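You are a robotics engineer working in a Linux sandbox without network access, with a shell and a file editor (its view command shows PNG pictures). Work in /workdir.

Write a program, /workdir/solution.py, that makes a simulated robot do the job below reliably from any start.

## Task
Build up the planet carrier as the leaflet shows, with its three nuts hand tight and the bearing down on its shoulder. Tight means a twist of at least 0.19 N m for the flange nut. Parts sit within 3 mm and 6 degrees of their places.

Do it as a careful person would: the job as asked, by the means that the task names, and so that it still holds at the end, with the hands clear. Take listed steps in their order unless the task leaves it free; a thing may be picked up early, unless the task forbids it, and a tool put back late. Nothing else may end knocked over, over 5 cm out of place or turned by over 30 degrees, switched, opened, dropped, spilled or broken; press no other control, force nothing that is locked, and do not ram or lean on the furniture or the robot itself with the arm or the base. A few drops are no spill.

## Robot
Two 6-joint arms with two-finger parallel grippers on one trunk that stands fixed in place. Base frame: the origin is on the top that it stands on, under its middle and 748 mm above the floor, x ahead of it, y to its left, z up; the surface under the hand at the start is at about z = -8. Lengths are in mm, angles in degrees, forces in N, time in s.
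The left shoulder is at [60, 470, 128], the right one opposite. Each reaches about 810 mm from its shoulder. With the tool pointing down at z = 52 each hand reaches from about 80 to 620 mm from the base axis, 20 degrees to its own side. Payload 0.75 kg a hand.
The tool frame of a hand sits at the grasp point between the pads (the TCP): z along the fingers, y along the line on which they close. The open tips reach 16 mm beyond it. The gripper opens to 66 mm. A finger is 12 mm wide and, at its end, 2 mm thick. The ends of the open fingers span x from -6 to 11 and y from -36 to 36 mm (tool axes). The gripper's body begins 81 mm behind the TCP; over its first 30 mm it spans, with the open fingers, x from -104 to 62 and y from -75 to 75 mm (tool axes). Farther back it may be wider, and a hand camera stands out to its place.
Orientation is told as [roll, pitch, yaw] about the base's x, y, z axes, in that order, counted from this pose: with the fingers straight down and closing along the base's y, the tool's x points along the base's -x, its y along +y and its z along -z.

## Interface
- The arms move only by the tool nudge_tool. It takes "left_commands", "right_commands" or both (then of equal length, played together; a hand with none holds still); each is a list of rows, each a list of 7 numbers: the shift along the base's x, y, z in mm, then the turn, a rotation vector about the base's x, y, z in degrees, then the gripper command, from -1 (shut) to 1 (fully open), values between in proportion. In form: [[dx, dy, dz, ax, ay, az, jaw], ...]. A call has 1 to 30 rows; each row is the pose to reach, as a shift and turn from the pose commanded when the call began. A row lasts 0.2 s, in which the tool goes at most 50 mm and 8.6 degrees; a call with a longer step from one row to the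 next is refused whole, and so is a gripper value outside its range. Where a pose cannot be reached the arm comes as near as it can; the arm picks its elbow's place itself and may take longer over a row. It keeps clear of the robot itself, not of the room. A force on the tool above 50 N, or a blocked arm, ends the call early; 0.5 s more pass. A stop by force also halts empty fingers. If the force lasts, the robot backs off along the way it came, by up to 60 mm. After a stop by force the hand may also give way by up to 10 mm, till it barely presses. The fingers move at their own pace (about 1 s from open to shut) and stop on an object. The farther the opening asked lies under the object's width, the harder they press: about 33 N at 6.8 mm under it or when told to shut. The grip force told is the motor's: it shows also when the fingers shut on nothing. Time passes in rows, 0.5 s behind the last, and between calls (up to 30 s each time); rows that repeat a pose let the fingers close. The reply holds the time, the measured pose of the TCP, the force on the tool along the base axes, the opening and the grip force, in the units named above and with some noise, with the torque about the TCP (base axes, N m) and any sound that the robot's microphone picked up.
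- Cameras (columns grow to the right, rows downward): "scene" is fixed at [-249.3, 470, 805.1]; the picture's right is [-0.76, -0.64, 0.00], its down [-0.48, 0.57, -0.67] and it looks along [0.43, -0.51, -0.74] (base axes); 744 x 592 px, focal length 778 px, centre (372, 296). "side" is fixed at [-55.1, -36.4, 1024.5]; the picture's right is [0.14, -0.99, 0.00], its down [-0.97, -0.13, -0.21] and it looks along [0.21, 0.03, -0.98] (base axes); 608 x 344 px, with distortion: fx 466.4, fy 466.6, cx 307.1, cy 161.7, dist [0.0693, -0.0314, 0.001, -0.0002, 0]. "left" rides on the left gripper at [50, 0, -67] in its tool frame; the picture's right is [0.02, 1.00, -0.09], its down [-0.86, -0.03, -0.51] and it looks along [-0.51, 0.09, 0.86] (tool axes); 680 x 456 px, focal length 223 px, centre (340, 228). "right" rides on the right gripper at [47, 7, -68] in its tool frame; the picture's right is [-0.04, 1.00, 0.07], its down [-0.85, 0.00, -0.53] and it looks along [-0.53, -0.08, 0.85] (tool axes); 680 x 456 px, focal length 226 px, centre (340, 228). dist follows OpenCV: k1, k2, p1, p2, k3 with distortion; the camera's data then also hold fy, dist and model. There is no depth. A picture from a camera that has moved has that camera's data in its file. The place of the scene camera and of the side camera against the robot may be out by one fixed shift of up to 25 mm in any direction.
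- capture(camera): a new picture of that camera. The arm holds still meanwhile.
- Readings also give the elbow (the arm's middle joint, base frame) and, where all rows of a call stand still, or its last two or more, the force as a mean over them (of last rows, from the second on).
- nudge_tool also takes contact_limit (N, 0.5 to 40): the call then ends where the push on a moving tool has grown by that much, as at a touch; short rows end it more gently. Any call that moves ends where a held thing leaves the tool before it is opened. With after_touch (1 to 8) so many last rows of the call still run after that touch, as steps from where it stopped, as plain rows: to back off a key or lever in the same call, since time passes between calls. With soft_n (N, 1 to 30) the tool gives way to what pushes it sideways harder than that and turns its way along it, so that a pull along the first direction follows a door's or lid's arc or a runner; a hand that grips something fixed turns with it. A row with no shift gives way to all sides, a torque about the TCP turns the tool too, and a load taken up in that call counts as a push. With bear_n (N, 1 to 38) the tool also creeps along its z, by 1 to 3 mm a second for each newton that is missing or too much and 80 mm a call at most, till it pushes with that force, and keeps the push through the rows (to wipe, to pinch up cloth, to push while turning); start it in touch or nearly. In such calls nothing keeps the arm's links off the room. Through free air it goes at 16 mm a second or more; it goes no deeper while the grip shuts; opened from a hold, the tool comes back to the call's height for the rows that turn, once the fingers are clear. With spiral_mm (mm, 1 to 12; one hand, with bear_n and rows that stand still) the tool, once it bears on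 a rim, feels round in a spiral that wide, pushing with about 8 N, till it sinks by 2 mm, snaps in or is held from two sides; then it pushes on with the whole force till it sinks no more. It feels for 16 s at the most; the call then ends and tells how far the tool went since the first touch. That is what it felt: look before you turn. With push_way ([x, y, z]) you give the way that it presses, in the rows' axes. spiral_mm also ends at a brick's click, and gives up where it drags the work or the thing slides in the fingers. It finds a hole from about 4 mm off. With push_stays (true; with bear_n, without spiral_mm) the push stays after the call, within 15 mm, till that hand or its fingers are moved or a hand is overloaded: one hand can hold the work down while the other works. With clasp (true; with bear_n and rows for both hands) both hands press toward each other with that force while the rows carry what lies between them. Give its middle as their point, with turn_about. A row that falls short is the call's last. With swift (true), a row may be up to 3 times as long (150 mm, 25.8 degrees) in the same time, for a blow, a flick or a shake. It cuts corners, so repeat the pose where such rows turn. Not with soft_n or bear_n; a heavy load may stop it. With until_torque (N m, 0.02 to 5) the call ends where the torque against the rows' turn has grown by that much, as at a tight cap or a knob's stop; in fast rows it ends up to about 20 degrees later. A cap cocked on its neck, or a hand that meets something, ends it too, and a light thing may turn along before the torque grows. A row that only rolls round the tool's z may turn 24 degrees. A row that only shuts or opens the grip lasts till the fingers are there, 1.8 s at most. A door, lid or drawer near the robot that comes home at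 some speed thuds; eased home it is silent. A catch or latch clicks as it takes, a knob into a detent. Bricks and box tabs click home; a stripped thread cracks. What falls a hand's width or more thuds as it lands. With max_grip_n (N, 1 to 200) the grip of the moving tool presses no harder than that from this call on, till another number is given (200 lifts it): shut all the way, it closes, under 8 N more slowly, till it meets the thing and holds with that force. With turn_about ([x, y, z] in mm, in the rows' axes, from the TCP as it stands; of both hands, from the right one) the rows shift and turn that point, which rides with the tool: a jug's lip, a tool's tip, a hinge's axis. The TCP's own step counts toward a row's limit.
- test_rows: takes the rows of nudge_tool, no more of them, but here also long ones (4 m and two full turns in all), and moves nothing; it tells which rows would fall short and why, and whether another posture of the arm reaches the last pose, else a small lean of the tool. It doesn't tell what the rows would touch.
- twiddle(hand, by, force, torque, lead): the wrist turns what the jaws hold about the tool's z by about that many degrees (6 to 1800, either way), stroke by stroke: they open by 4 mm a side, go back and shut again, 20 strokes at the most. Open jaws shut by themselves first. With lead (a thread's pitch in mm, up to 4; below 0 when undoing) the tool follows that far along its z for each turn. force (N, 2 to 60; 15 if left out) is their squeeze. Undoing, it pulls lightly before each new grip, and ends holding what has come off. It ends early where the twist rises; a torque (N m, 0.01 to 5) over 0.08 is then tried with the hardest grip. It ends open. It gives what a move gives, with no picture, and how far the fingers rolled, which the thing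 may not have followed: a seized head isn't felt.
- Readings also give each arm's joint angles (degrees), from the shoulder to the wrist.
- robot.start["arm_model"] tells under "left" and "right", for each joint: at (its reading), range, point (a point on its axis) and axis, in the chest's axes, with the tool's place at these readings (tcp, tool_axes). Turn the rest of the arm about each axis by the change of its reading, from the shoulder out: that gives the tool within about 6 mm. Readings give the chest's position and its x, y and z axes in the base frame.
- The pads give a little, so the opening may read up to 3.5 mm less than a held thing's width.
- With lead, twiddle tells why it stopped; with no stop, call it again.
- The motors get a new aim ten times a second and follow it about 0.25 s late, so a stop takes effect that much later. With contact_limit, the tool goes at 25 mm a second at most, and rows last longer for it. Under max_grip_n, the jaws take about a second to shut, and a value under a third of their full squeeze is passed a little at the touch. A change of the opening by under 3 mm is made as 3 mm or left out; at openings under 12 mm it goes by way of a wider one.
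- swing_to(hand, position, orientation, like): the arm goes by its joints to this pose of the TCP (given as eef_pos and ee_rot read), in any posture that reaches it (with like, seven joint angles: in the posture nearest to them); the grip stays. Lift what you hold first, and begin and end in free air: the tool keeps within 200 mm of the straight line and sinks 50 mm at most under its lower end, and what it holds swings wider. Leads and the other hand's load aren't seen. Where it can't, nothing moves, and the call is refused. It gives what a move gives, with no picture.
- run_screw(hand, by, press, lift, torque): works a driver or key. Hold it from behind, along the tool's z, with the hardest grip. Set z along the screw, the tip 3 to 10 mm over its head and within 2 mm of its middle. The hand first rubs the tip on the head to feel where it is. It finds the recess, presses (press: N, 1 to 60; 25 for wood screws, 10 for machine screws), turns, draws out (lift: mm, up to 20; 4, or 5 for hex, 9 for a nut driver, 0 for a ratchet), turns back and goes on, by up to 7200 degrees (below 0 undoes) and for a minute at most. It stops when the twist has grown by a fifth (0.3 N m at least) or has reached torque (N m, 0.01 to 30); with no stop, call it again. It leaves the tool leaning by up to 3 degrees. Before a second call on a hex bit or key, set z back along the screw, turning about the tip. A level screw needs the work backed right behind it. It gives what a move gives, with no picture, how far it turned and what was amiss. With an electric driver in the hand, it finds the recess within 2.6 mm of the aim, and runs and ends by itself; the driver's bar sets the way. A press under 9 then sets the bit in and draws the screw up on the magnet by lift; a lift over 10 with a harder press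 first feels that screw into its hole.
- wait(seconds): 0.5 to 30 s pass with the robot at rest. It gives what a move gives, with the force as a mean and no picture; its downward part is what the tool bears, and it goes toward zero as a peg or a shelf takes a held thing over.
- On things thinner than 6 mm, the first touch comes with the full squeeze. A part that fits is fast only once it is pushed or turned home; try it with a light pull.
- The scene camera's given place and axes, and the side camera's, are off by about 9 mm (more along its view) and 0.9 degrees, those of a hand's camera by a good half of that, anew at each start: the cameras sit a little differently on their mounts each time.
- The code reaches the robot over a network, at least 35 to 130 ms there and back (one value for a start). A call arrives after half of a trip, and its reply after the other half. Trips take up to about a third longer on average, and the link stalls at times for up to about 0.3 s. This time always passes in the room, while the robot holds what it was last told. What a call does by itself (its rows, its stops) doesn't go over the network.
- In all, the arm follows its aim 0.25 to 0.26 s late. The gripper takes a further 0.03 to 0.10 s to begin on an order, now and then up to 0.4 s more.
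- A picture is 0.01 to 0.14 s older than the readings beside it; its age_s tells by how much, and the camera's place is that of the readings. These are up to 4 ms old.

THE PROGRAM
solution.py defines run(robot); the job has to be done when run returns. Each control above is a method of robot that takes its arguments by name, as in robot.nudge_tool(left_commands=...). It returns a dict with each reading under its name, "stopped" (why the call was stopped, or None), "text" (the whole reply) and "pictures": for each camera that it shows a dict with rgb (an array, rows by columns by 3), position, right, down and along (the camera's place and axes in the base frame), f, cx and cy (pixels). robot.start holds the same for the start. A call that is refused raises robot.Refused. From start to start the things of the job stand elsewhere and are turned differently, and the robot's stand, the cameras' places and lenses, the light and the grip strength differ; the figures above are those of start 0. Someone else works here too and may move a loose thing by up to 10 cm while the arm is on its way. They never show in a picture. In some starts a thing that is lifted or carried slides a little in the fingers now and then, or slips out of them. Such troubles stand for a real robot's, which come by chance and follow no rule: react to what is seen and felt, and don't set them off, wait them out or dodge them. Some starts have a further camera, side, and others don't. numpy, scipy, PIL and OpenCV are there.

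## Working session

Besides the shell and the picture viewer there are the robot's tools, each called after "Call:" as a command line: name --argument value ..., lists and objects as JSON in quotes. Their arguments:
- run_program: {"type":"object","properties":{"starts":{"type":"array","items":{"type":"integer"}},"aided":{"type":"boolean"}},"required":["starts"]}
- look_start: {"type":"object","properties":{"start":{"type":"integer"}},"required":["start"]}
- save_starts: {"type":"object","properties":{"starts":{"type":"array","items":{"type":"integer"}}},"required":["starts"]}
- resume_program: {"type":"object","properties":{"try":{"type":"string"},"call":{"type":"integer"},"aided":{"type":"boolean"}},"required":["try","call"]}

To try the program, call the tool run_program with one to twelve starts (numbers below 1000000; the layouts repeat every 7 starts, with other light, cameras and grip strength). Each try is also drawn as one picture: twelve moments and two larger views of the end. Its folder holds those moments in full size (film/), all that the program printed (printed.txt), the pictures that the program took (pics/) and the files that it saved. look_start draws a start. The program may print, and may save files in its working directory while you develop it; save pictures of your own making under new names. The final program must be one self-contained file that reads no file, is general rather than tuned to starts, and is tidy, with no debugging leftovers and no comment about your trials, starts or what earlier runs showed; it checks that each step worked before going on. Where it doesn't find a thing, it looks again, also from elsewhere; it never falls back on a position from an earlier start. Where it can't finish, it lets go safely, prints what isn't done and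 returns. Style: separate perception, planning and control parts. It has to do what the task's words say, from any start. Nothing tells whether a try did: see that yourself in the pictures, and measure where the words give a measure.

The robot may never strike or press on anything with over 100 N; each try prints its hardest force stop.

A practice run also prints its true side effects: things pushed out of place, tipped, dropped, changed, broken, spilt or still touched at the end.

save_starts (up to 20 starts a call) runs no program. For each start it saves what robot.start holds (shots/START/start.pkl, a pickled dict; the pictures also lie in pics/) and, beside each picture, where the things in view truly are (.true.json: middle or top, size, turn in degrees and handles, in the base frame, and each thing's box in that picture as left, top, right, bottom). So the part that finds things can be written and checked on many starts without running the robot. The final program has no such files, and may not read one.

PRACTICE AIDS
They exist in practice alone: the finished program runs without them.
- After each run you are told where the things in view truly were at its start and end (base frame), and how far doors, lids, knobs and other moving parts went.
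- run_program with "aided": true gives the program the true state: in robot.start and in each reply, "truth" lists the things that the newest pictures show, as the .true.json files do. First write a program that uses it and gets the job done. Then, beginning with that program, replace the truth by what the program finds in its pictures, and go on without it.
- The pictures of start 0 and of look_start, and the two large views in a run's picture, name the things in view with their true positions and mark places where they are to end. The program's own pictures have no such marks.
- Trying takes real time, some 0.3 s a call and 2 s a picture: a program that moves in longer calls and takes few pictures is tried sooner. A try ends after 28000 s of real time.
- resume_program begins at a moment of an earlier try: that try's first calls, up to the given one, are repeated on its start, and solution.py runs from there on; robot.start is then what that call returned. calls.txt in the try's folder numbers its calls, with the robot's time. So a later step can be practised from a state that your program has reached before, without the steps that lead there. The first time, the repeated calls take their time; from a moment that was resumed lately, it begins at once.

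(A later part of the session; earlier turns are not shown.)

```bash
cd /workdir && cat src/40_scene.py
```

```text
# ==================================================================================================
# Perception: the scene, and the arms' calibration on it
# ==================================================================================================

VIEW_SPREAD = np.repeat([0.25, 0.05 * DEG], 3)
UNCALIBRATED = np.repeat([20.0, 5 * DEG], 3)
WORK_AREA = (-60.0, -520.0, 400.0, 520.0)
SUSPECTED = 0.2
SEEN = 0.3
FOUND = 0.36
SURELY_SEEN = 0.45


def camera_rows(points, gradient, eye):
    """Pixels that edge points move along their normals when the camera shifts and turns."""
    return -np.c_[gradient, np.cross(points - eye, gradient)]


def finger_edges(opening):
    points, tangents = [], []
    for finger in fingers(opening):
        for first, last, count in FINGER_EDGES:
            points.append(np.linspace(finger[first], finger[last], count + 2)[1:-1])
            tangents.append(np.tile(unit(finger[last] - finger[first]), (count, 1)))
    return np.vstack(points), np.vstack(tangents)


def fit_freely(part, view, reach):
    """A big part as one view shows it, whose camera may be far from where it is thought to be."""
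    level = level_shifts(reach, 2.0)
    rises = np.arange(-(reach // 8), reach // 8 + 1) * 4.0
    shifts = np.vstack([level + unit(view.camera.p - part.pose.p) * rise for rise in rises])
    turns = all_turns(part.shape) if reach < 8 else np.radians([0, -3, 3, -6, 6])
    part = align(part, [view], (), shifts, turns)
    part = fit(part, [view], spread=UNCALIBRATED, blurs=(4, 3, 3, 2, 2, 1.5, 1, 1))
    return part, agreement(part, [view])


class Relief:
    """The height of what stands around a place, with its outlines drawn a little in and out."""

    REACH, PITCH = 130.0, 2.0

    def __init__(self, parts, place):
        self.corner = place[:2] - self.REACH
        cells = place + level_shifts(self.REACH, self.PITCH)
        self.strides = (int(np.sqrt(len(cells))), 1)
        self.heights = np.full((2, len(cells)), place[2], np.float32)
        for part, (heights, margin) in itertools.product(parts, zip(self.heights, (-2.5, 4.0))):
            solid = apart(cells, part.pose.p) >= part.shape.bore * part.is_upright - margin
            for *centre, radius, top in part.columns():
                inside = (apart(cells[:, :2], centre) < radius + margin) & solid
                heights[inside] = np.maximum(heights[inside], top)

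    def rises(self, part, shifts):
        """For each level shift, the least and the most that the part must rise to lie on top."""
        skin = part.skin
        under = np.int32((skin[:, :2] - self.corner) / self.PITCH + 0.5) @ self.strides
        cells = np.add.outer(np.int32(shifts[:, :2] / self.PITCH) @ self.strides, under)
        return (self.heights.take(cells, axis=1, mode="clip") - np.float32(skin[:, 2])).max(axis=2)


class Search:
    """Looks for a part, however it lies, within 30 mm of the place of a probe."""

    DOUBT = 30
    NO_SHIFT = np.zeros((1, 3))

    def __init__(self, probe, views, others):
        self.probe, self.others, self.relief = probe, others, Relief(others, probe.pose.p)
        self.views = [view for view in views if view.faces(probe)]
        self.views.sort(key=lambda view: apart(view.project(probe.pose.p), view.centre * (1, 0.6)))

    def guesses(self):
        """Rough poses in which the shape seems to show, each with a score."""
        probe, shifts, guesses = self.probe, level_shifts(30, 2.0), []
        spun, views = probe.shape.spun(), self.views[:3]
        for turn, needs_prop in all_tilts(spun) if len(views) > 1 else ():
            pose = Pose(turn @ probe.pose.R, probe.middle - turn[:, 2] * probe.height / 2)
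            part = Part(spun, pose, probe.scale)
            least, most = self.relief.rises(part, shifts)
            landings = (shifts + np.outer(least, UP))[(most > least + 0.3) | (not needs_prop)]
            if len(landings):
                part = align(part, views, (), landings)
                score = echoes(part, views, self.others, self.NO_SHIFT, self.DOUBT)[0]
                guesses.append((probe.at(part.pose), score))
        return sorted(guesses, key=lambda guess: -guess[1])[:8]

    def refine(self, part):
        """A guess fitted freely, or as it rests by itself if that fits as well, and its score."""
        views, others = self.views[:5], self.others
        part = align(part, views, others, box_points(*[(-1.2, 0, 1.2)] * 3), all_turns(part.shape))
        part = fit(part, views, others, np.repeat([3.0, 8 * DEG], 3), blurs=(2.5, 2, 1.5, 1, 1))
        least, most = self.relief.rises(part, self.NO_SHIFT)[:, 0]
        is_propped = least < 3 and most > -3
        score = agreement(part, views, others, self.DOUBT) - 0.06 if is_propped else 0.0
        rest = min(part.shape.rests, key=lambda rest: abs(rest * DEG - part.pose.tilt)) * DEG
        if abs(rest - part.pose.tilt) < 15 * DEG:
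            resting, _ = locate(self._resting(part, rest), views, others, 2.0)
            resting_score = agreement(resting, views, others, self.DOUBT)
            if resting_score > score:
                return resting, resting_score
        return part, score

    def _resting(self, part, tilt):
        tipping = heading(azimuth(part.pose.R[:, 2]) + np.pi / 2) * (tilt - part.pose.tilt)
        tipped = part.at(part.pose.stepped(np.r_[0, 0, 0, tipping]))
        tipped.pose = tipped.pose.shifted(part.middle - tipped.middle)
        return part.at(tipped.pose.shifted(UP * self.relief.rises(tipped, self.NO_SHIFT)[0]))


class Scene:
    """What is known: the table's height, the kit's size, the parts and the arms' errors."""

    def __init__(self, chains):
        self.chains = list(chains)
        self.mounted = []
        self.lost_at = None  # where a part last left the hand
        self.first_yaw = None  # the carrier's turn before the work began
        self.reset()

    def reset(self):
        self.table, self.scale, self.parts = -8.0, 1.0, []
        for chain in self.chains:
            chain.errors[:] = 0

    def loose(self, shape):
        return [part for part in self.parts if part.shape is shape]

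    def astray(self):
        """The loose parts that have fallen over or lie on something."""
        return [part for part in self.parts[1:]
                if not part.is_upright or part.pose.p[2] > self.table + 7]

    def neighbours(self, parts):
        return [other for other in self.parts[1:] if other not in parts
                and any(apart(other.middle, part.middle) < other.radius + 45 for part in parts)]

    def missing(self):
        """The kind of each part that is still to be mounted and whose place isn't known."""
        known = [thing.shape for thing in self.parts + self.mounted]
        return [shape for shape, count in KIT.items() for _ in range(count - known.count(shape))]

    def note_mounted(self, fitting):
        foot = np.r_[fitting.place, fitting.seat]
        self.carrier.shape = self.carrier.shape.joined(fitting.shape, foot)
        self.mounted.append(fitting)

    @property
    def carrier(self):
        return self.parts[0]

    def discover_carrier(self, view):
        """Looks for the carrier in one view of an arm that need not be calibrated."""
        trials = [fit_freely(part, view, 2.0)
                  for scale in np.arange(0.86, 1.16, 0.03)
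                  for part in spot(CARRIER, [view], scale, self.table, WORK_AREA, 2, pitch=2.0)]
        part, score = max(trials, key=lambda trial: trial[1], default=(None, 0))
        if score < SEEN:
            return False
        self.scale = part.scale
        self.parts = [part.at(Pose.upright(np.r_[part.pose.p[:2], self.table], part.pose.yaw))]
        view.camera = self.carrier.pose @ part.pose.inverse() @ view.camera
        return True

    def register(self, view):
        """Places a view's camera by the carrier; False if the view does not show it."""
        best, best_score = None, SEEN
        for reach in (8.0, 32.0):
            part, score = fit_freely(self.carrier, view, reach)
            if score > best_score:
                best, best_score = part, score
            if score > 0.5:
                break
        if best:
            view.camera = self.carrier.pose @ best.pose.inverse() @ view.camera
        return best is not None

    def misfit(self, view):
        """How far the carrier seems to shift if the camera is put where the arm's model has it."""
        seen = view.camera.inverse().apply(self.carrier.pose.p)
        return np.linalg.norm(view.chain.camera(view.q).apply(seen) - self.carrier.pose.p)

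    def adjust(self, views, blurs):
        """Bundle adjustment: fits the cameras, the arms' errors and the scene to all views."""
        spread = np.concatenate([Chain.ERROR_SPREAD] * len(self.chains) + [(8.0, 0.08)]
                                + [(30.0, 30.0, 0.5)] * len(self.parts))
        for blur in blurs:
            state = np.concatenate([chain.errors for chain in self.chains]
                                   + [(self.table + 8, self.scale - 1), [0] * 3 * len(self.parts)])
            normal, right, solved = np.diag(spread ** -2.0), -state / spread ** 2, []
            for view in views:
                system = self._equations(view, blur, len(spread))
                system = system.T @ system
                solved.append(np.linalg.solve(system[:6, :6], system[:6, 6:]))
                reduced = system[6:-1, 6:] - system[6:-1, :6] @ solved[-1]
                normal, right = normal + reduced[:, :-1], right + reduced[:, -1]
            step = np.linalg.solve(normal, right)
            for view, camera in zip(views, solved):
                view.camera = view.camera.stepped(camera @ np.r_[-step, 1])
            self._apply(step)

    def _equations(self, view, blur, count):
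        """Weighted rows of one view: its camera's step, the common unknowns, the wanted value."""
        errors = len(Chain.ERROR_SPREAD)
        own, common = 6 + errors * self.chains.index(view.chain), 6 + errors * len(self.chains)
        tie = np.zeros((6, count + 7))
        tie[:, :6] = np.eye(6)
        tie[:, own:own + errors] = -view.chain.error_jacobian(view.q)
        tie[:, -1] = view.camera.step_to(view.chain.camera(view.q))
        blocks = [tie / VIEW_SPREAD[:, None]]

        mount, (points, tangents) = view.chain.mount(), finger_edges(view.opening)
        normals = view.normals(points, tangents, mount)
        offset, weight = view.nearest_edges(view.project(points, mount), normals, 2 * blur)
        rows = np.zeros((len(points), count + 7))
        gradient = view.gradient(points, normals, mount)
        rows[:, own + errors - 6:own + errors] = camera_rows(points, gradient, mount.p)
        rows[:, -1] = offset
        blocks.append(rows * np.sqrt(0.005 * weight)[:, None])

        for index, part in enumerate(self.parts):
            matched = view.faces(part) and view.match(part, self.parts, blur)
            if matched and (len(self.parts) == 1 or agreement(part, [view], self.parts) > 0.2):
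                points, gradient, offset, weight = matched
                arms, first = points - part.pose.p, common + 2 + 3 * index
                rows = np.zeros((len(points), count + 7))
                rows[:, :6] = camera_rows(points, gradient, view.camera.p)
                rows[:, common] = gradient[:, 2]
                rows[:, common + 1] = (gradient * arms).sum(1) / self.scale * (index == 0)
                rows[:, first:first + 3] = np.c_[gradient[:, :2], np.cross(arms, gradient)[:, 2]]
                rows[:, -1] = offset
                blocks.append(rows * np.sqrt(weight)[:, None])
        return np.vstack(blocks)

    def _apply(self, step):
        for chain in self.chains:
            chain.errors, step = chain.errors + step[:len(chain.errors)], step[len(chain.errors):]
        self.table, self.scale = self.table + step[0], self.scale + step[1]
        for part, (x, y, turn) in zip(self.parts, step[2:].reshape(-1, 3)):
            part.pose, part.scale = part.pose.stepped(np.r_[x, y, step[0], 0, 0, turn]), self.scale

    def detect(self, shape, views, count):
        """Up to `count` parts of a shape that stand on the table and are not yet in the scene."""
        trials = []
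        for part in spot(shape, views, self.scale, self.table, WORK_AREA, 3 * len(self.parts) + 6):
            near = [view for view in views if view.faces(part)]
            if near and has_room(part, self.parts):
                trials.append(locate(part, near, self.parts, 2.0))
        return likeliest(trials, SEEN)[:count]

    def tiles(self, targets, reach):
        """Places on the table, 60 mm apart, that cover what lies within reach of the targets."""
        tiles = box_points(np.arange(-100, 520, 60), np.arange(-600, 601, 60), [self.table])
        return tiles[apart(tiles[:, None, :2], np.array(targets)[:, :2]).min(axis=1) < reach]

    def scan(self, shape, views, tiles, least):
        """Parts of a kind around the tiles, however they lie, that are not yet in the scene."""
        others = self.parts[1:] if shape is self.carrier.shape else self.parts
        views = [view.without(others) for view in views]
        searches = [Search(Part(shape, Pose.upright(tile, self.carrier.pose.yaw), self.scale),
                           views, [other for other in others if apart(other.pose.p, tile) < 200])
                    for tile in tiles]
        guesses = [(search, part, score) for search in searches for part, score in search.guesses()
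                   if all(apart(part.middle, chain.shoulder) > 130 for chain in self.chains)]
        guesses.sort(key=lambda guess: -guess[2])
        trials = [search.refine(part) for search, part, _ in guesses[:40]]
        P('scan', shape.name, [(p.middle.round().tolist(), round(p.pose.tilt / DEG), round(azimuth(p.pose.R[:, 2]) / DEG), round(float(s), 2)) for p, s in sorted(trials, key=lambda t: -t[1])[:4]])  #dev
        return likeliest(trials, least)

    def follow(self, part, view, hidden_by=(), trust=1.0):
        """Measures a part anew; returns how far it has moved, or None if it is not to be seen."""
        others = [other for other in self.parts if other is not part] + list(hidden_by)
        z = self.table if part.pose.p[2] < self.table + 7 else part.pose.p[2]
        standing = Pose.upright((*part.pose.p[:2], z), part.pose.yaw)
        level = part.at(standing) if part.is_upright else part
        found = fit(level, [view], others, np.r_[trust, trust, ON_TABLE[2:5], trust / part.radius])
        score = agreement(found, [view], others)
        moved, moved_score = locate(level, [view], others, 6.0)
        if moved_score > score + 0.08:
            found, score = moved, moved_score
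        P('follow', part.shape.name, found.pose.p - part.pose.p, round(wrap(found.pose.yaw - part.pose.yaw) / DEG, 1), round(score, 2), round(moved_score, 2)); draw(view, [found] + others, 'follow')  #dev
        if score < SEEN:
            return None
        distance, part.pose = apart(found.pose.p, part.pose.p), found.pose
        return distance

    def follow_turn(self, nut, view):
        """Keeps up with the carrier if it has turned along with a nut on one of its studs."""
        carrier = self.carrier
        turned = align(carrier, [view], [nut], level_shifts(4.0), -np.arange(0, 45, 1.5) * DEG,
                       carrier.pose.inverse().apply(nut.pose.p))
        if apart(turned.pose.p, carrier.pose.p) > 3:
            turned = fit(turned, [view], [nut])
            P('turned', wrap(turned.pose.yaw - carrier.pose.yaw) / DEG, turned.pose.p - carrier.pose.p, agreement(turned, [view], [nut]), agreement(carrier, [view], [nut]))  #dev
            if agreement(turned, [view], [nut]) > agreement(carrier, [view], [nut]):
                carrier.pose = turned.pose

    def refresh(self, views):
        """Measures anew the parts that the views should show; returns those that they don't."""
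        gone = []
        for part in self.parts:
            near = [view for view in views
                    if view.faces(part) and len(view.evidence(part, self.parts)) > 40]
            if len(near) > 1:
                found, score = locate(part, near, self.parts, 6.0)
                P('refresh', part.shape.name, found.pose.p - part.pose.p, len(near), round(score, 2))  #dev
                if score > SEEN:
                    part.pose = found.pose
                else:
                    gone.append(part)
        return gone

    def seated(self, fitting):
        """The part as it is to sit on the carrier."""
        foot = self.carrier.point((*fitting.place, fitting.seat))
        return Part(fitting.shape, Pose.upright(foot, self.carrier.pose.yaw), self.scale)

    def way(self, fitting):
        """How far a part slides from where it meets its counterpart till it is home."""
        return (fitting.entry - fitting.seat) * self.scale

    def on_seat(self, fitting, views, least):
        """The part that the views show on its counterpart and how far it stands proud, or None."""
        seated, way, big = self.seated(fitting), self.way(fitting), fitting.shape is COVER
        part = align(seated, views, self.parts, np.outer(np.arange(-2, way + 4, 0.5), UP),
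                     (0.0,) if big else all_turns(fitting.shape))
        slack = np.r_[0.15, 0.15, 3.0, 0.2 * DEG, 0.2 * DEG, 0.1] * (10 if big else 1)
        part = fit(part, views, self.parts, slack)
        score, proud = agreement(part, views, self.parts), part.pose.p[2] - seated.pose.p[2]
        P('on_seat', part.shape.name, round(proud, 2), round(score, 2), round(part.pose.tilt / DEG, 1)); draw(views[0], [part, self.carrier], 'seat')  #dev
        return (part, proud) if score > least and proud < way - 0.5 else None


def has_room(part, others):
    columns = np.vstack([other.columns() for other in others] + [MAST[:1]])
    return (apart(columns[:, :2], part.middle[:2]) - columns[:, 2]).min() > 0.75 * part.radius - 2


def likeliest(trials, least):
    """Of parts with their scores, the best first, those that reach `least` and don't overlap."""
    found = []
    for part, score in sorted(trials, key=lambda trial: -trial[1]):
        if score > least and has_room(part, found):
            found.append(part)
    return found


def measure_hold(load, view):
    """A held part as it sits in the tool now, for it may have slid; None if it isn't seen."""
    big = load.shape is COVER
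    tilt = (2.0 if big else 0.1) * DEG
    before = load.at(view.tool @ load.pose)
    turns = all_turns(load.shape) if not big else np.radians(np.arange(-20, 21, 2))
    slid = align(before, [view], (), np.outer(np.arange(-10, 16, 0.5), UP), turns)
    slid = fit(slid, [view], (), np.r_[0.3, 0.3, 3.0, tilt, tilt, 0.1])
    score = agreement(slid, [view])
    P('hold', load.shape.name, view.tool.R.T @ (slid.pose.p - before.pose.p), view.tool.R.T @ before.pose.step_to(slid.pose)[3:] / DEG, round(agreement(before, [view]), 2), round(score, 2)); draw(view, [slid], 'hold')  #dev
    return slid.at(view.tool.inverse() @ slid.pose) if score > SEEN else None
```

```bash
cd /workdir && cat src/50_plan.py
```

```text
# ==================================================================================================
# Planning
# ==================================================================================================

HOVER = 36.0
FINGER_ROOM = 14.0
GRIP_TURNS = np.radians(np.arange(0, 360, 10))
STEEPNESS = 2.4
AROUND = ring(1.0, 0.0, 12)[0]
SLIGHTLY_OPEN, WIDE_OPEN = 4.0, 66.0
PAD = np.array([3.0, 0.0, 11.0])  # midway between the pads' ends, in tool axes
PAD_ON_AXIS = PAD * UP
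LEANS = np.radians(np.arange(-56, 57, 8))
FINGER_SECTIONS = np.array([(-70, -32, 24, 8, 40), (-40, -22, 20, 5, 26), (-10, -11, 14, 2, 12),
                            (16, -2, 9, 0, 2)], float)  # z, then the spans in x and in y


def finger_points():
    layers = []
    for z in np.linspace(-70, 16, 15):
        x0, x1, y0, y1 = (np.interp(z, FINGER_SECTIONS[:, 0], c) for c in FINGER_SECTIONS.T[1:])
        layers.append(box_points(np.linspace(x0, x1, 5), np.linspace(y0, y1, 3), [z]))
    return np.vstack(layers)


FINGER_POINTS = finger_points()
BODY_POINTS = np.vstack([
    box_points(np.linspace(-104, 62, 7), np.linspace(-75, 75, 7), (-81, -110)),
    box_points((-140, -50, 0, 50), (-50, 0, 50), (-145,)),
    box_points((-50, 0, 50), (-50, 0, 50), (-200,)),
    box_points((35, 55, 75), (-22, 0, 22), (-58, -90))])


def gripper_points(opening):
    finger = FINGER_POINTS + (0, opening / 2, 0)
    return np.vstack([finger, finger * (1, -1, 1), BODY_POINTS])


def gap(points, columns):
    """The least distance of the points from upright columns (x, y, radius, top)."""
    beside = np.hypot(points[:, :1] - columns[:, 0], points[:, 1:2] - columns[:, 1]) - columns[:, 2]
    return np.maximum(beside, points[:, 2:] - columns[:, 3]).min(initial=np.inf)


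def opening_for(width):
    return min(width + FINGER_ROOM, WIDE_OPEN)


def pinching(point, yaw, lean=0.0, pad=PAD):
    """The tool with its pads at a point, or a little above it if they lean."""
    tool = tool_pose((0, 0, 0), yaw, lean)
    return tool.shifted(point + 5 * abs(lean) * UP - tool.apply(pad))


def grips(part, lean):
    """The poses in which the tool can stand around an upright part."""
    pad = PAD_ON_AXIS if part.shape is NUT and not lean else PAD
    return [pinching(part.point(part.shape.pinch), part.pose.yaw + turn, lean, pad)
            for turn in (GRIP_TURNS[::6] if part.shape is NUT else GRIP_TURNS)]


def odd_grips(part, lean):
    """The poses in which the tool can pinch a part, however that lies.

    Each comes with the width between the pads, and with whether the part keeps its turn in them.
    """
    axis, length, pinches = part.pose.R[:, 2], part.shape.height, []
    if part.is_upright:
        yield from ((tool, part.width, True) for tool in grips(part, lean))
    else:
        across = [rotation(axis * turn) @ heading(azimuth(axis) + np.pi / 2) for turn in GRIP_TURNS]
        pinches = [(line, width * part.scale, part.point(UP * height), True)
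                   for line in across for width, height in part.shape.pinches]
        pinches += [(way * axis, length * part.scale, part.middle, True) for way in (1, -1)]
    for line in map(heading, GRIP_TURNS):
        spread = (part.skin - part.middle) @ line
        midway = part.middle + line * (spread.max() + spread.min()) / 2
        pinches.append((line, np.ptp(spread), midway, False))
    for line, width, point, is_firm in pinches:
        if abs(line[2]) < np.sin(26 * DEG):
            tool = tool_pose((0, 0, 0), azimuth(line) - np.pi / 2, roll=np.arcsin(line[2]))
            tool = tool.stepped(np.r_[0, 0, 0, line * lean])
            tool = tool.shifted(point - 1.5 * UP - tool.apply(PAD))
            points = tool.apply(gripper_points(width + 2))
            rise = max(part.skin[:, 2].min() + 1 - points[:, 2].min(), 0.0)
            if rise < 4.5 and not part.hides(points + UP * rise, tool.apply(-1e4 * UP), 0.0).any():
                yield tool.shifted(UP * rise), width, is_firm


def setting_down(load, place, yaw, lean):
    """The tool's pose in which its load just touches the table at a place."""
    tool = tool_pose((0, 0, 0), yaw, lean)
    placed = load.at(tool @ load.pose)
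    return tool.shifted(place - np.r_[placed.middle[:2], placed.skin[:, 2].min()])


def holding(load, target, like):
    """The tool's pose, turned about as `like` is, that has its load upright at the target."""
    turn = wrap(like.yaw - (target @ load.pose.inverse()).yaw)
    if load.shape is COVER:
        turn -= wrap(turn, COVER.period)
    return target @ Pose.upright((0, 0, 0), turn) @ load.pose.inverse()


def sag(chain, tool):
    """The shift by which the aim must lie above a pose that the tool is to reach in free air."""
    return UP * apart(tool.p, chain.shoulder) / 28


def home(chain):
    position = np.array([190.0, 0.62 * chain.shoulder[1], 200.0])
    return tool_pose(position, azimuth(position - chain.shoulder))


def way_home(chain, tool):
    """Waypoints from a pose anywhere, as high as the arm gets, so as to pass over the leaflet."""
    def highest(pose):
        raised = (pose.shifted(UP * rise) for rise in np.arange(345 - pose.p[2], 0, -10))
        return next((high for high in raised if chain.reaches_easily(high)), pose)

    return [highest(tool), highest(home(chain)), home(chain)]


class Move(NamedTuple):
    """How an arm takes a part and where it lets go."""
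    chain: Chain
    part: Part
    width: float  # of the part between the pads
    opening: float  # of the fingers as they come down
    grip: Pose  # of the tool, in the part's axes
    release: Pose  # of the tool


class Rescue(NamedTuple):
    """A way to take a part that can't be mounted as it lies, and to tip it before letting go."""
    merit: float
    tool: Pose
    width: float
    opening: float
    lean: float  # of the tool as it lets go
    rest: float  # the part's tilt after that, in degrees


class Planner:
    """Chooses poses and routes that the arms reach and that keep clear of everything."""

    def __init__(self, scene):
        self.scene = scene
        shoulders = [chain.shoulder[:2] for chain in scene.chains]
        self.stand = np.vstack([MAST] + [SHOULDER + (*xy, 0, 0) for xy in shoulders])
        self.open_table = np.vstack([xy + 200 * AROUND[:, :2] for xy in shoulders])
        self.failed = []

    @contextlib.contextmanager
    def trying(self, tool):
        """If what is done within this fails, poses like the given one count less from then on."""
        try:
            yield
        except Failure:
            self.failed.append(tool)
            raise

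    def _mistrust(self, tool):
        return sum(12.0 for other in self.failed if apart(tool.p, other.p) < 15
                   and np.linalg.norm(tool.step_to(other)[3:]) < 25 * DEG)

    # ---- room ------------------------------------------------------------------------------------

    def _columns(self, ignore=(), above=-np.inf):
        parts = [part.columns() for part in self.scene.parts if part not in ignore]
        columns = np.vstack([np.zeros((0, 4))] + parts)
        return columns[columns[:, 3] > above]

    def _inside(self, points):
        """How far points keep from the unseen room.

        The table is free around the arms and where parts have been; beyond, things may rise like a
        steep board.
        """
        free = [part.pose.p + (part.radius + 30) * AROUND for part in self.scene.parts]
        free = np.vstack([self.open_table] + [points[:, :2] for points in free])
        hull = self.open_table = cv2.convexHull(np.float32(free))[:, 0]
        outward = unit(np.roll(hull, -1, axis=0) - hull) @ [[0, -1], [1, 0]]
        beyond = (points[:, :2] @ outward.T - (hull @ outward.T).max(axis=0)).max(axis=1)
        for chain in self.scene.chains:
            beyond = np.minimum(beyond, apart(points, chain.shoulder) - 255)
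        return (points[:, 2] - self.scene.table) / STEEPNESS - beyond

    def clearance(self, tool, opening, columns=None):
        """The gripper's least distance from the parts, the robot's stand and the unseen room."""
        points = tool.apply(gripper_points(opening))
        columns = np.vstack([self.stand, self._columns() if columns is None else columns])
        near = (columns[:, 3] > points[:, 2].min()) & (apart(columns[:, :3], tool.p) < 330)
        return min(gap(points, columns[near]), self._inside(points).min(),
                   tool.apply(BODY_POINTS)[:, 2].min() - self.scene.table - 4)

    def free_spots(self, part):
        """Roomy places on the table, those first that lie on a short way to the carrier."""
        spots = box_points(np.arange(50, 260, 15), np.arange(-330, 331, 15), [self.scene.table])
        columns = np.vstack([self._columns([part]), self.stand + (0, 0, 30, 0)])
        room = (apart(spots[:, None, :2], columns[:, :2]) - columns[:, 2]).min(axis=1)
        room = np.minimum(room, self._inside(spots)) - part.radius
        way = apart(spots, part.pose.p) + 2 * apart(spots, self.scene.carrier.pose.p)
        chosen = []
        for i in np.argsort(way - 8 * np.minimum(room, 45)):
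            if room[i] > 14 and all(apart(spots[i], other) > 45 for other in chosen):
                chosen.append(spots[i])
        return chosen[:8]

    # ---- views -----------------------------------------------------------------------------------

    def viewpoint(self, chain, target, height, turn=0.0, lean=0.0, roll=0.0):
        """A tool pose whose camera sees `target`; `turn` counts from the way the arm points."""
        yaw = azimuth(target[:2] - chain.shoulder[:2]) + turn
        tool = tool_pose((0, 0, self.scene.table + height), yaw, lean, roll)
        camera = tool @ chain.mount()
        sight = camera.R @ (0, -0.35, 1)
        seen = camera.p + sight * (self.scene.table - camera.p[2]) / sight[2]
        return tool.shifted(np.r_[target[:2] - seen[:2], 0])

    def first_safe(self, chain, choices):
        """A list of the first of the poses that the arm can safely take, if there is one."""
        safe = (tool for tool in choices if self.clearance(tool, WIDE_OPEN) > 12
                and chain.reaches_easily(tool.shifted(sag(chain, tool))))
        return list(itertools.islice(safe, 1))

    def calibration_poses(self, chain):
        """Views of the carrier in which each wrist joint takes several angles."""
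        target = self.scene.carrier.pose.p
        variants = itertools.cycle([(140, 5, 0), (108, -8, 14), (120, 20, -14), (105, 0, 0),
                                    (128, 16, 16), (112, -6, -16)])
        for turn, (height, lean, roll) in zip(np.linspace(-120, 120, 18), variants):
            yield from self.first_safe(chain, (
                self.viewpoint(chain, target, height + more, turn * DEG, lean * DEG, roll * DEG)
                for more in (0, 20)))

    def survey_poses(self, chain, targets, turn, lowest):
        """For each target the lowest safe view from right above it, if there is one."""
        for target in targets:
            yield from self.first_safe(chain, (
                self.viewpoint(chain, target, height, (turn + more) * DEG, 12 * DEG)
                for height in range(lowest, 231, 30) for more in (0, 25, -25, 50, -50, 80, -80)))

    # ---- routes ----------------------------------------------------------------------------------

    def route(self, chain, q, goal, opening, load, stride):
        """Joint angles up, across and down to the goal, in an arc around the mast if need be."""
        points, floor = gripper_points(opening), 95.0
        if load:
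            points = np.vstack([points, load.skin])
            floor = max([part.height for part in self.scene.parts[1:]] + [15]) + 15
        best, best_clearance, goal = None, -np.inf, goal.shifted(sag(chain, goal))
        lines = (chain.path(q, between + [goal], stride) for between in ([], [home(chain)]))
        for line, lift, bulge in itertools.product(filter(None, lines), (0, 60), (0, 35, 80)):
            tools = [chain.tool(angles) for angles in [q] + line]
            arc = bulge * np.sin(np.linspace(0, np.pi, len(tools)))
            tools = [tool.shifted(out * heading(azimuth(tool.p)) - sag(chain, tool))
                     for tool, out in zip(tools, arc)]
            tools = self._raised(tools, points, floor + lift)
            aims = [tool.shifted(sag(chain, tool)) for tool in tools]
            path = chain.path(q, aims + [goal], 1.3 * stride)
            clearances = [self.clearance(tool, opening) for tool in tools]
            if path and min(clearances) > best_clearance + 2:
                best, best_clearance = path, min(clearances)
                if best_clearance > min(14, clearances[0], clearances[-1]) - 2:
                    break
        if best is None:
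            raise NoWay("the arm has no way there")
        return best

    def _raised(self, tools, points, floor):
        """The poses at heights that take the given points of the tool over everything."""
        columns, heights = self._columns(), []
        for tool in tools:
            placed = tool.apply(points)
            near = apart(placed[:, None, :2], columns[:, :2]) - columns[:, 2] < 20
            over = np.where(near, columns[:, 3] + 28, -np.inf)
            needed = np.maximum(over.max(axis=1, initial=self.scene.table + floor),
                                placed[:, 2] + STEEPNESS * (6 - self._inside(placed)))
            heights.append(tool.p[2] + (needed - placed[:, 2]).max())
        places = np.array([tool.p for tool in tools])
        heights = np.maximum(heights, places[[0, -1], 2].min())
        heights[[0, -1]] = np.maximum(heights[[0, -1]], places[[0, -1], 2])
        along = np.cumsum(np.r_[0, apart(places[1:], places[:-1])])
        heights = (heights - np.abs(along[:, None] - along)).max(axis=1)
        return [tool.shifted(UP * (z - tool.p[2])) for tool, z in zip(tools, heights)]

    # ---- grips -----------------------------------------------------------------------------------

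    @staticmethod
    def _ease(chain, tool):
        """How easily the arm comes down to a pose; -inf if it doesn't."""
        q = chain.solve(tool) if apart(tool.p, chain.shoulder) < 750 else None
        above = None if q is None else chain.solve(tool.shifted(UP * 90), q)
        if (above is None or above[2] < 32 * DEG or q[4] < 20 * DEG or above[4] < 12 * DEG
                or max(abs(q[5]), abs(above[5])) > 160 * DEG):
            return -np.inf
        return -abs(q[5]) * (10 if apart(tool.p, chain.shoulder) < 220 else 1)

    def _rate(self, chain, tools, width, ignore):
        """How good each pose is for the tool to come down to; -inf for those that won't do."""
        columns = self._columns(ignore)
        rooms = [self.clearance(tool, opening_for(width), columns) for tool in tools]
        return np.array([min(room, 9.0) + self._ease(chain, tool) - self._mistrust(tool)
                         if room > 2 else -np.inf for tool, room in zip(tools, rooms)])

    def plan_reach(self, part):
        """The arm and the pose that suit best to stand upright around a part."""
        tools = grips(part, 0.0)
        merits = np.array([self._rate(chain, tools, part.width, ()) for chain in self.scene.chains])
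        if merits.max() == -np.inf:
            raise Failure("no hand can get at the %s" % part.shape.name)
        i, j = best_index(merits)
        return self.scene.chains[i], tools[j]

    def plan_mounting(self, parts, seated):
        """How one of the parts gets from where it stands onto the seat; None if none does."""
        parts = [part for part in parts if part.shape is seated.shape and part.is_upright]
        for lean in np.radians([0] if seated.shape is NUT else [0, 8, -8]) if parts else ():
            releases, best, best_merit = grips(seated, lean), None, -np.inf
            for chain in self.scene.chains:
                ends = self._rate(chain, releases, seated.width, parts)
                for part in parts if ends.max() > -np.inf else ():
                    tools = grips(part, lean)
                    merits = np.add.outer(self._rate(chain, tools, part.width, [part]), ends)
                    merits -= apart(part.pose.p, seated.pose.p) / 50
                    if part.shape is COVER:
                        turns = np.subtract.outer(GRIP_TURNS, GRIP_TURNS)
                        merits[np.abs(wrap(turns, COVER.period)) > DEG] = -np.inf
                    i, j = best_index(merits)
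                    if merits[i, j] > best_merit:
                        best_merit = merits[i, j]
                        best = Move(chain, part, part.width, opening_for(part.width),
                                    part.pose.inverse() @ tools[i], releases[j])
            if best:
                return best
        return None

    # ---- parts that can't be mounted from where they are -----------------------------------------

    def plan_rescue(self, part, seated):
        """How a part gets to stand at a better place, or a step toward that; None if it can't."""
        spots = self.free_spots(part)
        if part.shape is seated.shape:
            spots = [spot for spot in spots if self._mounts_from(part, spot, seated)]
        if part.is_upright:
            spots = [spot for spot in spots if np.linalg.norm(spot - part.pose.p) > 12]
        reaches = functools.lru_cache(None)(lambda chain, tool: self._ease(chain, tool) > -np.inf)
        options = list(itertools.product(self.scene.chains, self._rescues(part)))
        options.sort(key=lambda pair: apart(pair[0].shoulder, part.pose.p) / 100 - pair[1].merit)
        hopeless = set()
        for chain, (_, tool, width, opening, lean, rest) in options:
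            if not reaches(chain, tool):
                continue
            load = part.at(tool.inverse() @ part.pose)
            kind = (chain, lean, rest, setting_down(load, np.zeros(3), 0.0, lean).p[2] // 4)
            if kind not in hopeless:
                release = self._release(chain, part, load, width, lean, spots)
                if release:
                    return Move(chain, part, width, opening, load.pose.inverse(), release)
                hopeless.add(kind)
        return None

    def _mounts_from(self, part, spot, seated):
        pose, part.pose = part.pose, Pose.upright(spot)
        move = self.plan_mounting([part], seated)
        part.pose = pose
        return move is not None

    def _rescues(self, part):
        columns = self._columns([part], above=part.skin[:, 2].min() + 3)
        for lean in LEANS[2:-2]:
            for tool, width, is_firm in odd_grips(part, lean):
                openings = np.minimum(width + np.array([FINGER_ROOM, 9.0, 5.0]), WIDE_OPEN)
                margin, opening = max((self._margin(part, tool, width, opening, columns), opening)
                                      for opening in openings)
                if margin < 0.5:
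                    continue
                merit = (2 * margin - 6 * abs(tool.R[2, 1]) - 5 * lean ** 2 - width / 10
                         + 30 * is_firm - self._mistrust(tool))
                axis = tool.R.T @ part.pose.R[:, 2]
                for final in LEANS:
                    tilt = np.arccos(np.clip(-axis @ (-np.sin(final), 0, np.cos(final)), -1, 1))
                    rest, fall = part.shape.settling(tilt / DEG)
                    cost = 5 * final ** 2 + (rest + fall) / 9
                    yield Rescue(merit - cost, tool, width, opening, final, rest)

    def _margin(self, part, tool, width, opening, columns):
        """By how much the open fingers may stray as they come straight down to a grip."""
        if part.hides(tool.apply(gripper_points(opening)), tool.p + 1e4 * UP, 1.0).any():
            return 0.0
        return min(self.clearance(tool, opening, columns), 1 + (opening - width) / 4)

    def _release(self, chain, part, load, width, lean, spots):
        """The best pose to let go of a load at the first spot that has one, or None."""
        for spot in spots:
            tools = [setting_down(load, spot, yaw * DEG, lean) for yaw in range(0, 360, 20)]
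            merits = self._rate(chain, tools, width, [part])
            for i in np.argsort(-merits):
                if merits[i] > -np.inf and self._can_go_on(part, tools[i] @ load.pose):
                    return tools[i]
        return None

    def _can_go_on(self, part, pose):
        """Whether a part let go in a pose stands then, or can be taken from its head's side."""
        if part.shape.settling(pose.tilt / DEG)[0] in (0, 180):
            return True
        pinch = np.r_[part.at(pose).point(part.shape.pinch)[:2], self.scene.table + part.radius]
        tools = [pinching(pinch, azimuth(way * pose.R[:, 2]), way * 40 * DEG) for way in (1, -1)]
        return any(self._rate(chain, tools, part.width, [part]).max() > -np.inf
                   for chain in self.scene.chains)

    # ---- screwing --------------------------------------------------------------------------------

    def roll_range(self, chain, q, opening):
        """The angles between which the last joint can roll without the gripper meeting anything."""
        ends = []
        for way in (-1, 1):
            end = q[5]
            for angle in np.arange(q[5], way * 166 * DEG, way * 5 * DEG):
                if self.clearance(chain.tool(np.r_[q[:5], angle]), opening) < 2:
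                    break
                end = angle
            ends.append(end)
        return ends

    def plan_steadying(self, nut):
        """An arm and its pose to press on the cover, and the other arm and its pose at a nut."""
        best, best_room = None, 12.0
        for helper, chain in itertools.permutations(self.scene.chains):
            twists = list(self._twists(chain, nut))
            for press in self._presses(helper, nut):
                columns = np.insert(press.apply(gripper_points(SLIGHTLY_OPEN)), 2, 0.0, axis=1)
                for tool, swept in twists:
                    room = gap(swept, columns)
                    if room > best_room:
                        best, best_room = ((helper, press), (chain, tool)), room
        if best is None:
            raise Failure("there is no room for a second hand at the carrier")
        P('steady', best_room, (best[0][0].solve(best[0][1]) / DEG).round(), (best[1][0].solve(best[1][1]) / DEG).round())  #dev
        return best

    def _twists(self, chain, nut):
        """Poses from which an arm can turn a nut a little, with the points that its hand sweeps."""
        for tool in grips(nut, 0.0):
            ends = [tool, tool.stepped(np.r_[0, 0, 0, -15 * DEG * UP])]
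            if self._rate(chain, ends, nut.width, ()).min() > -np.inf:
                yield tool, np.vstack([end.apply(gripper_points(36.0)) for end in ends])

    def _presses(self, chain, nut):
        """Poses with the fingertips just over the cover's rim, the hand leaning away from a nut."""
        carrier, tools = self.scene.carrier, []
        for point in ring(0.8 * carrier.radius, nut.pose.p[2] + 14, 18, carrier.pose.p[:2])[0]:
            ways = azimuth(point - chain.shoulder) + np.radians([-70, -50, -30, 30, 50, 70])
            for way, turn in itertools.product(ways, np.radians([0, 50, -50, 100, -100])):
                if (nut.pose.p - point) @ heading(way) > 45:
                    tool = tool_pose((0, 0, 0), way, -60 * DEG) @ Pose.upright((0, 0, 0), turn)
                    tools.append(tool.shifted(point - tool.apply(PAD)))
        return list(itertools.compress(tools, self._rate(chain, tools, 0.0, ()) > -np.inf))
```

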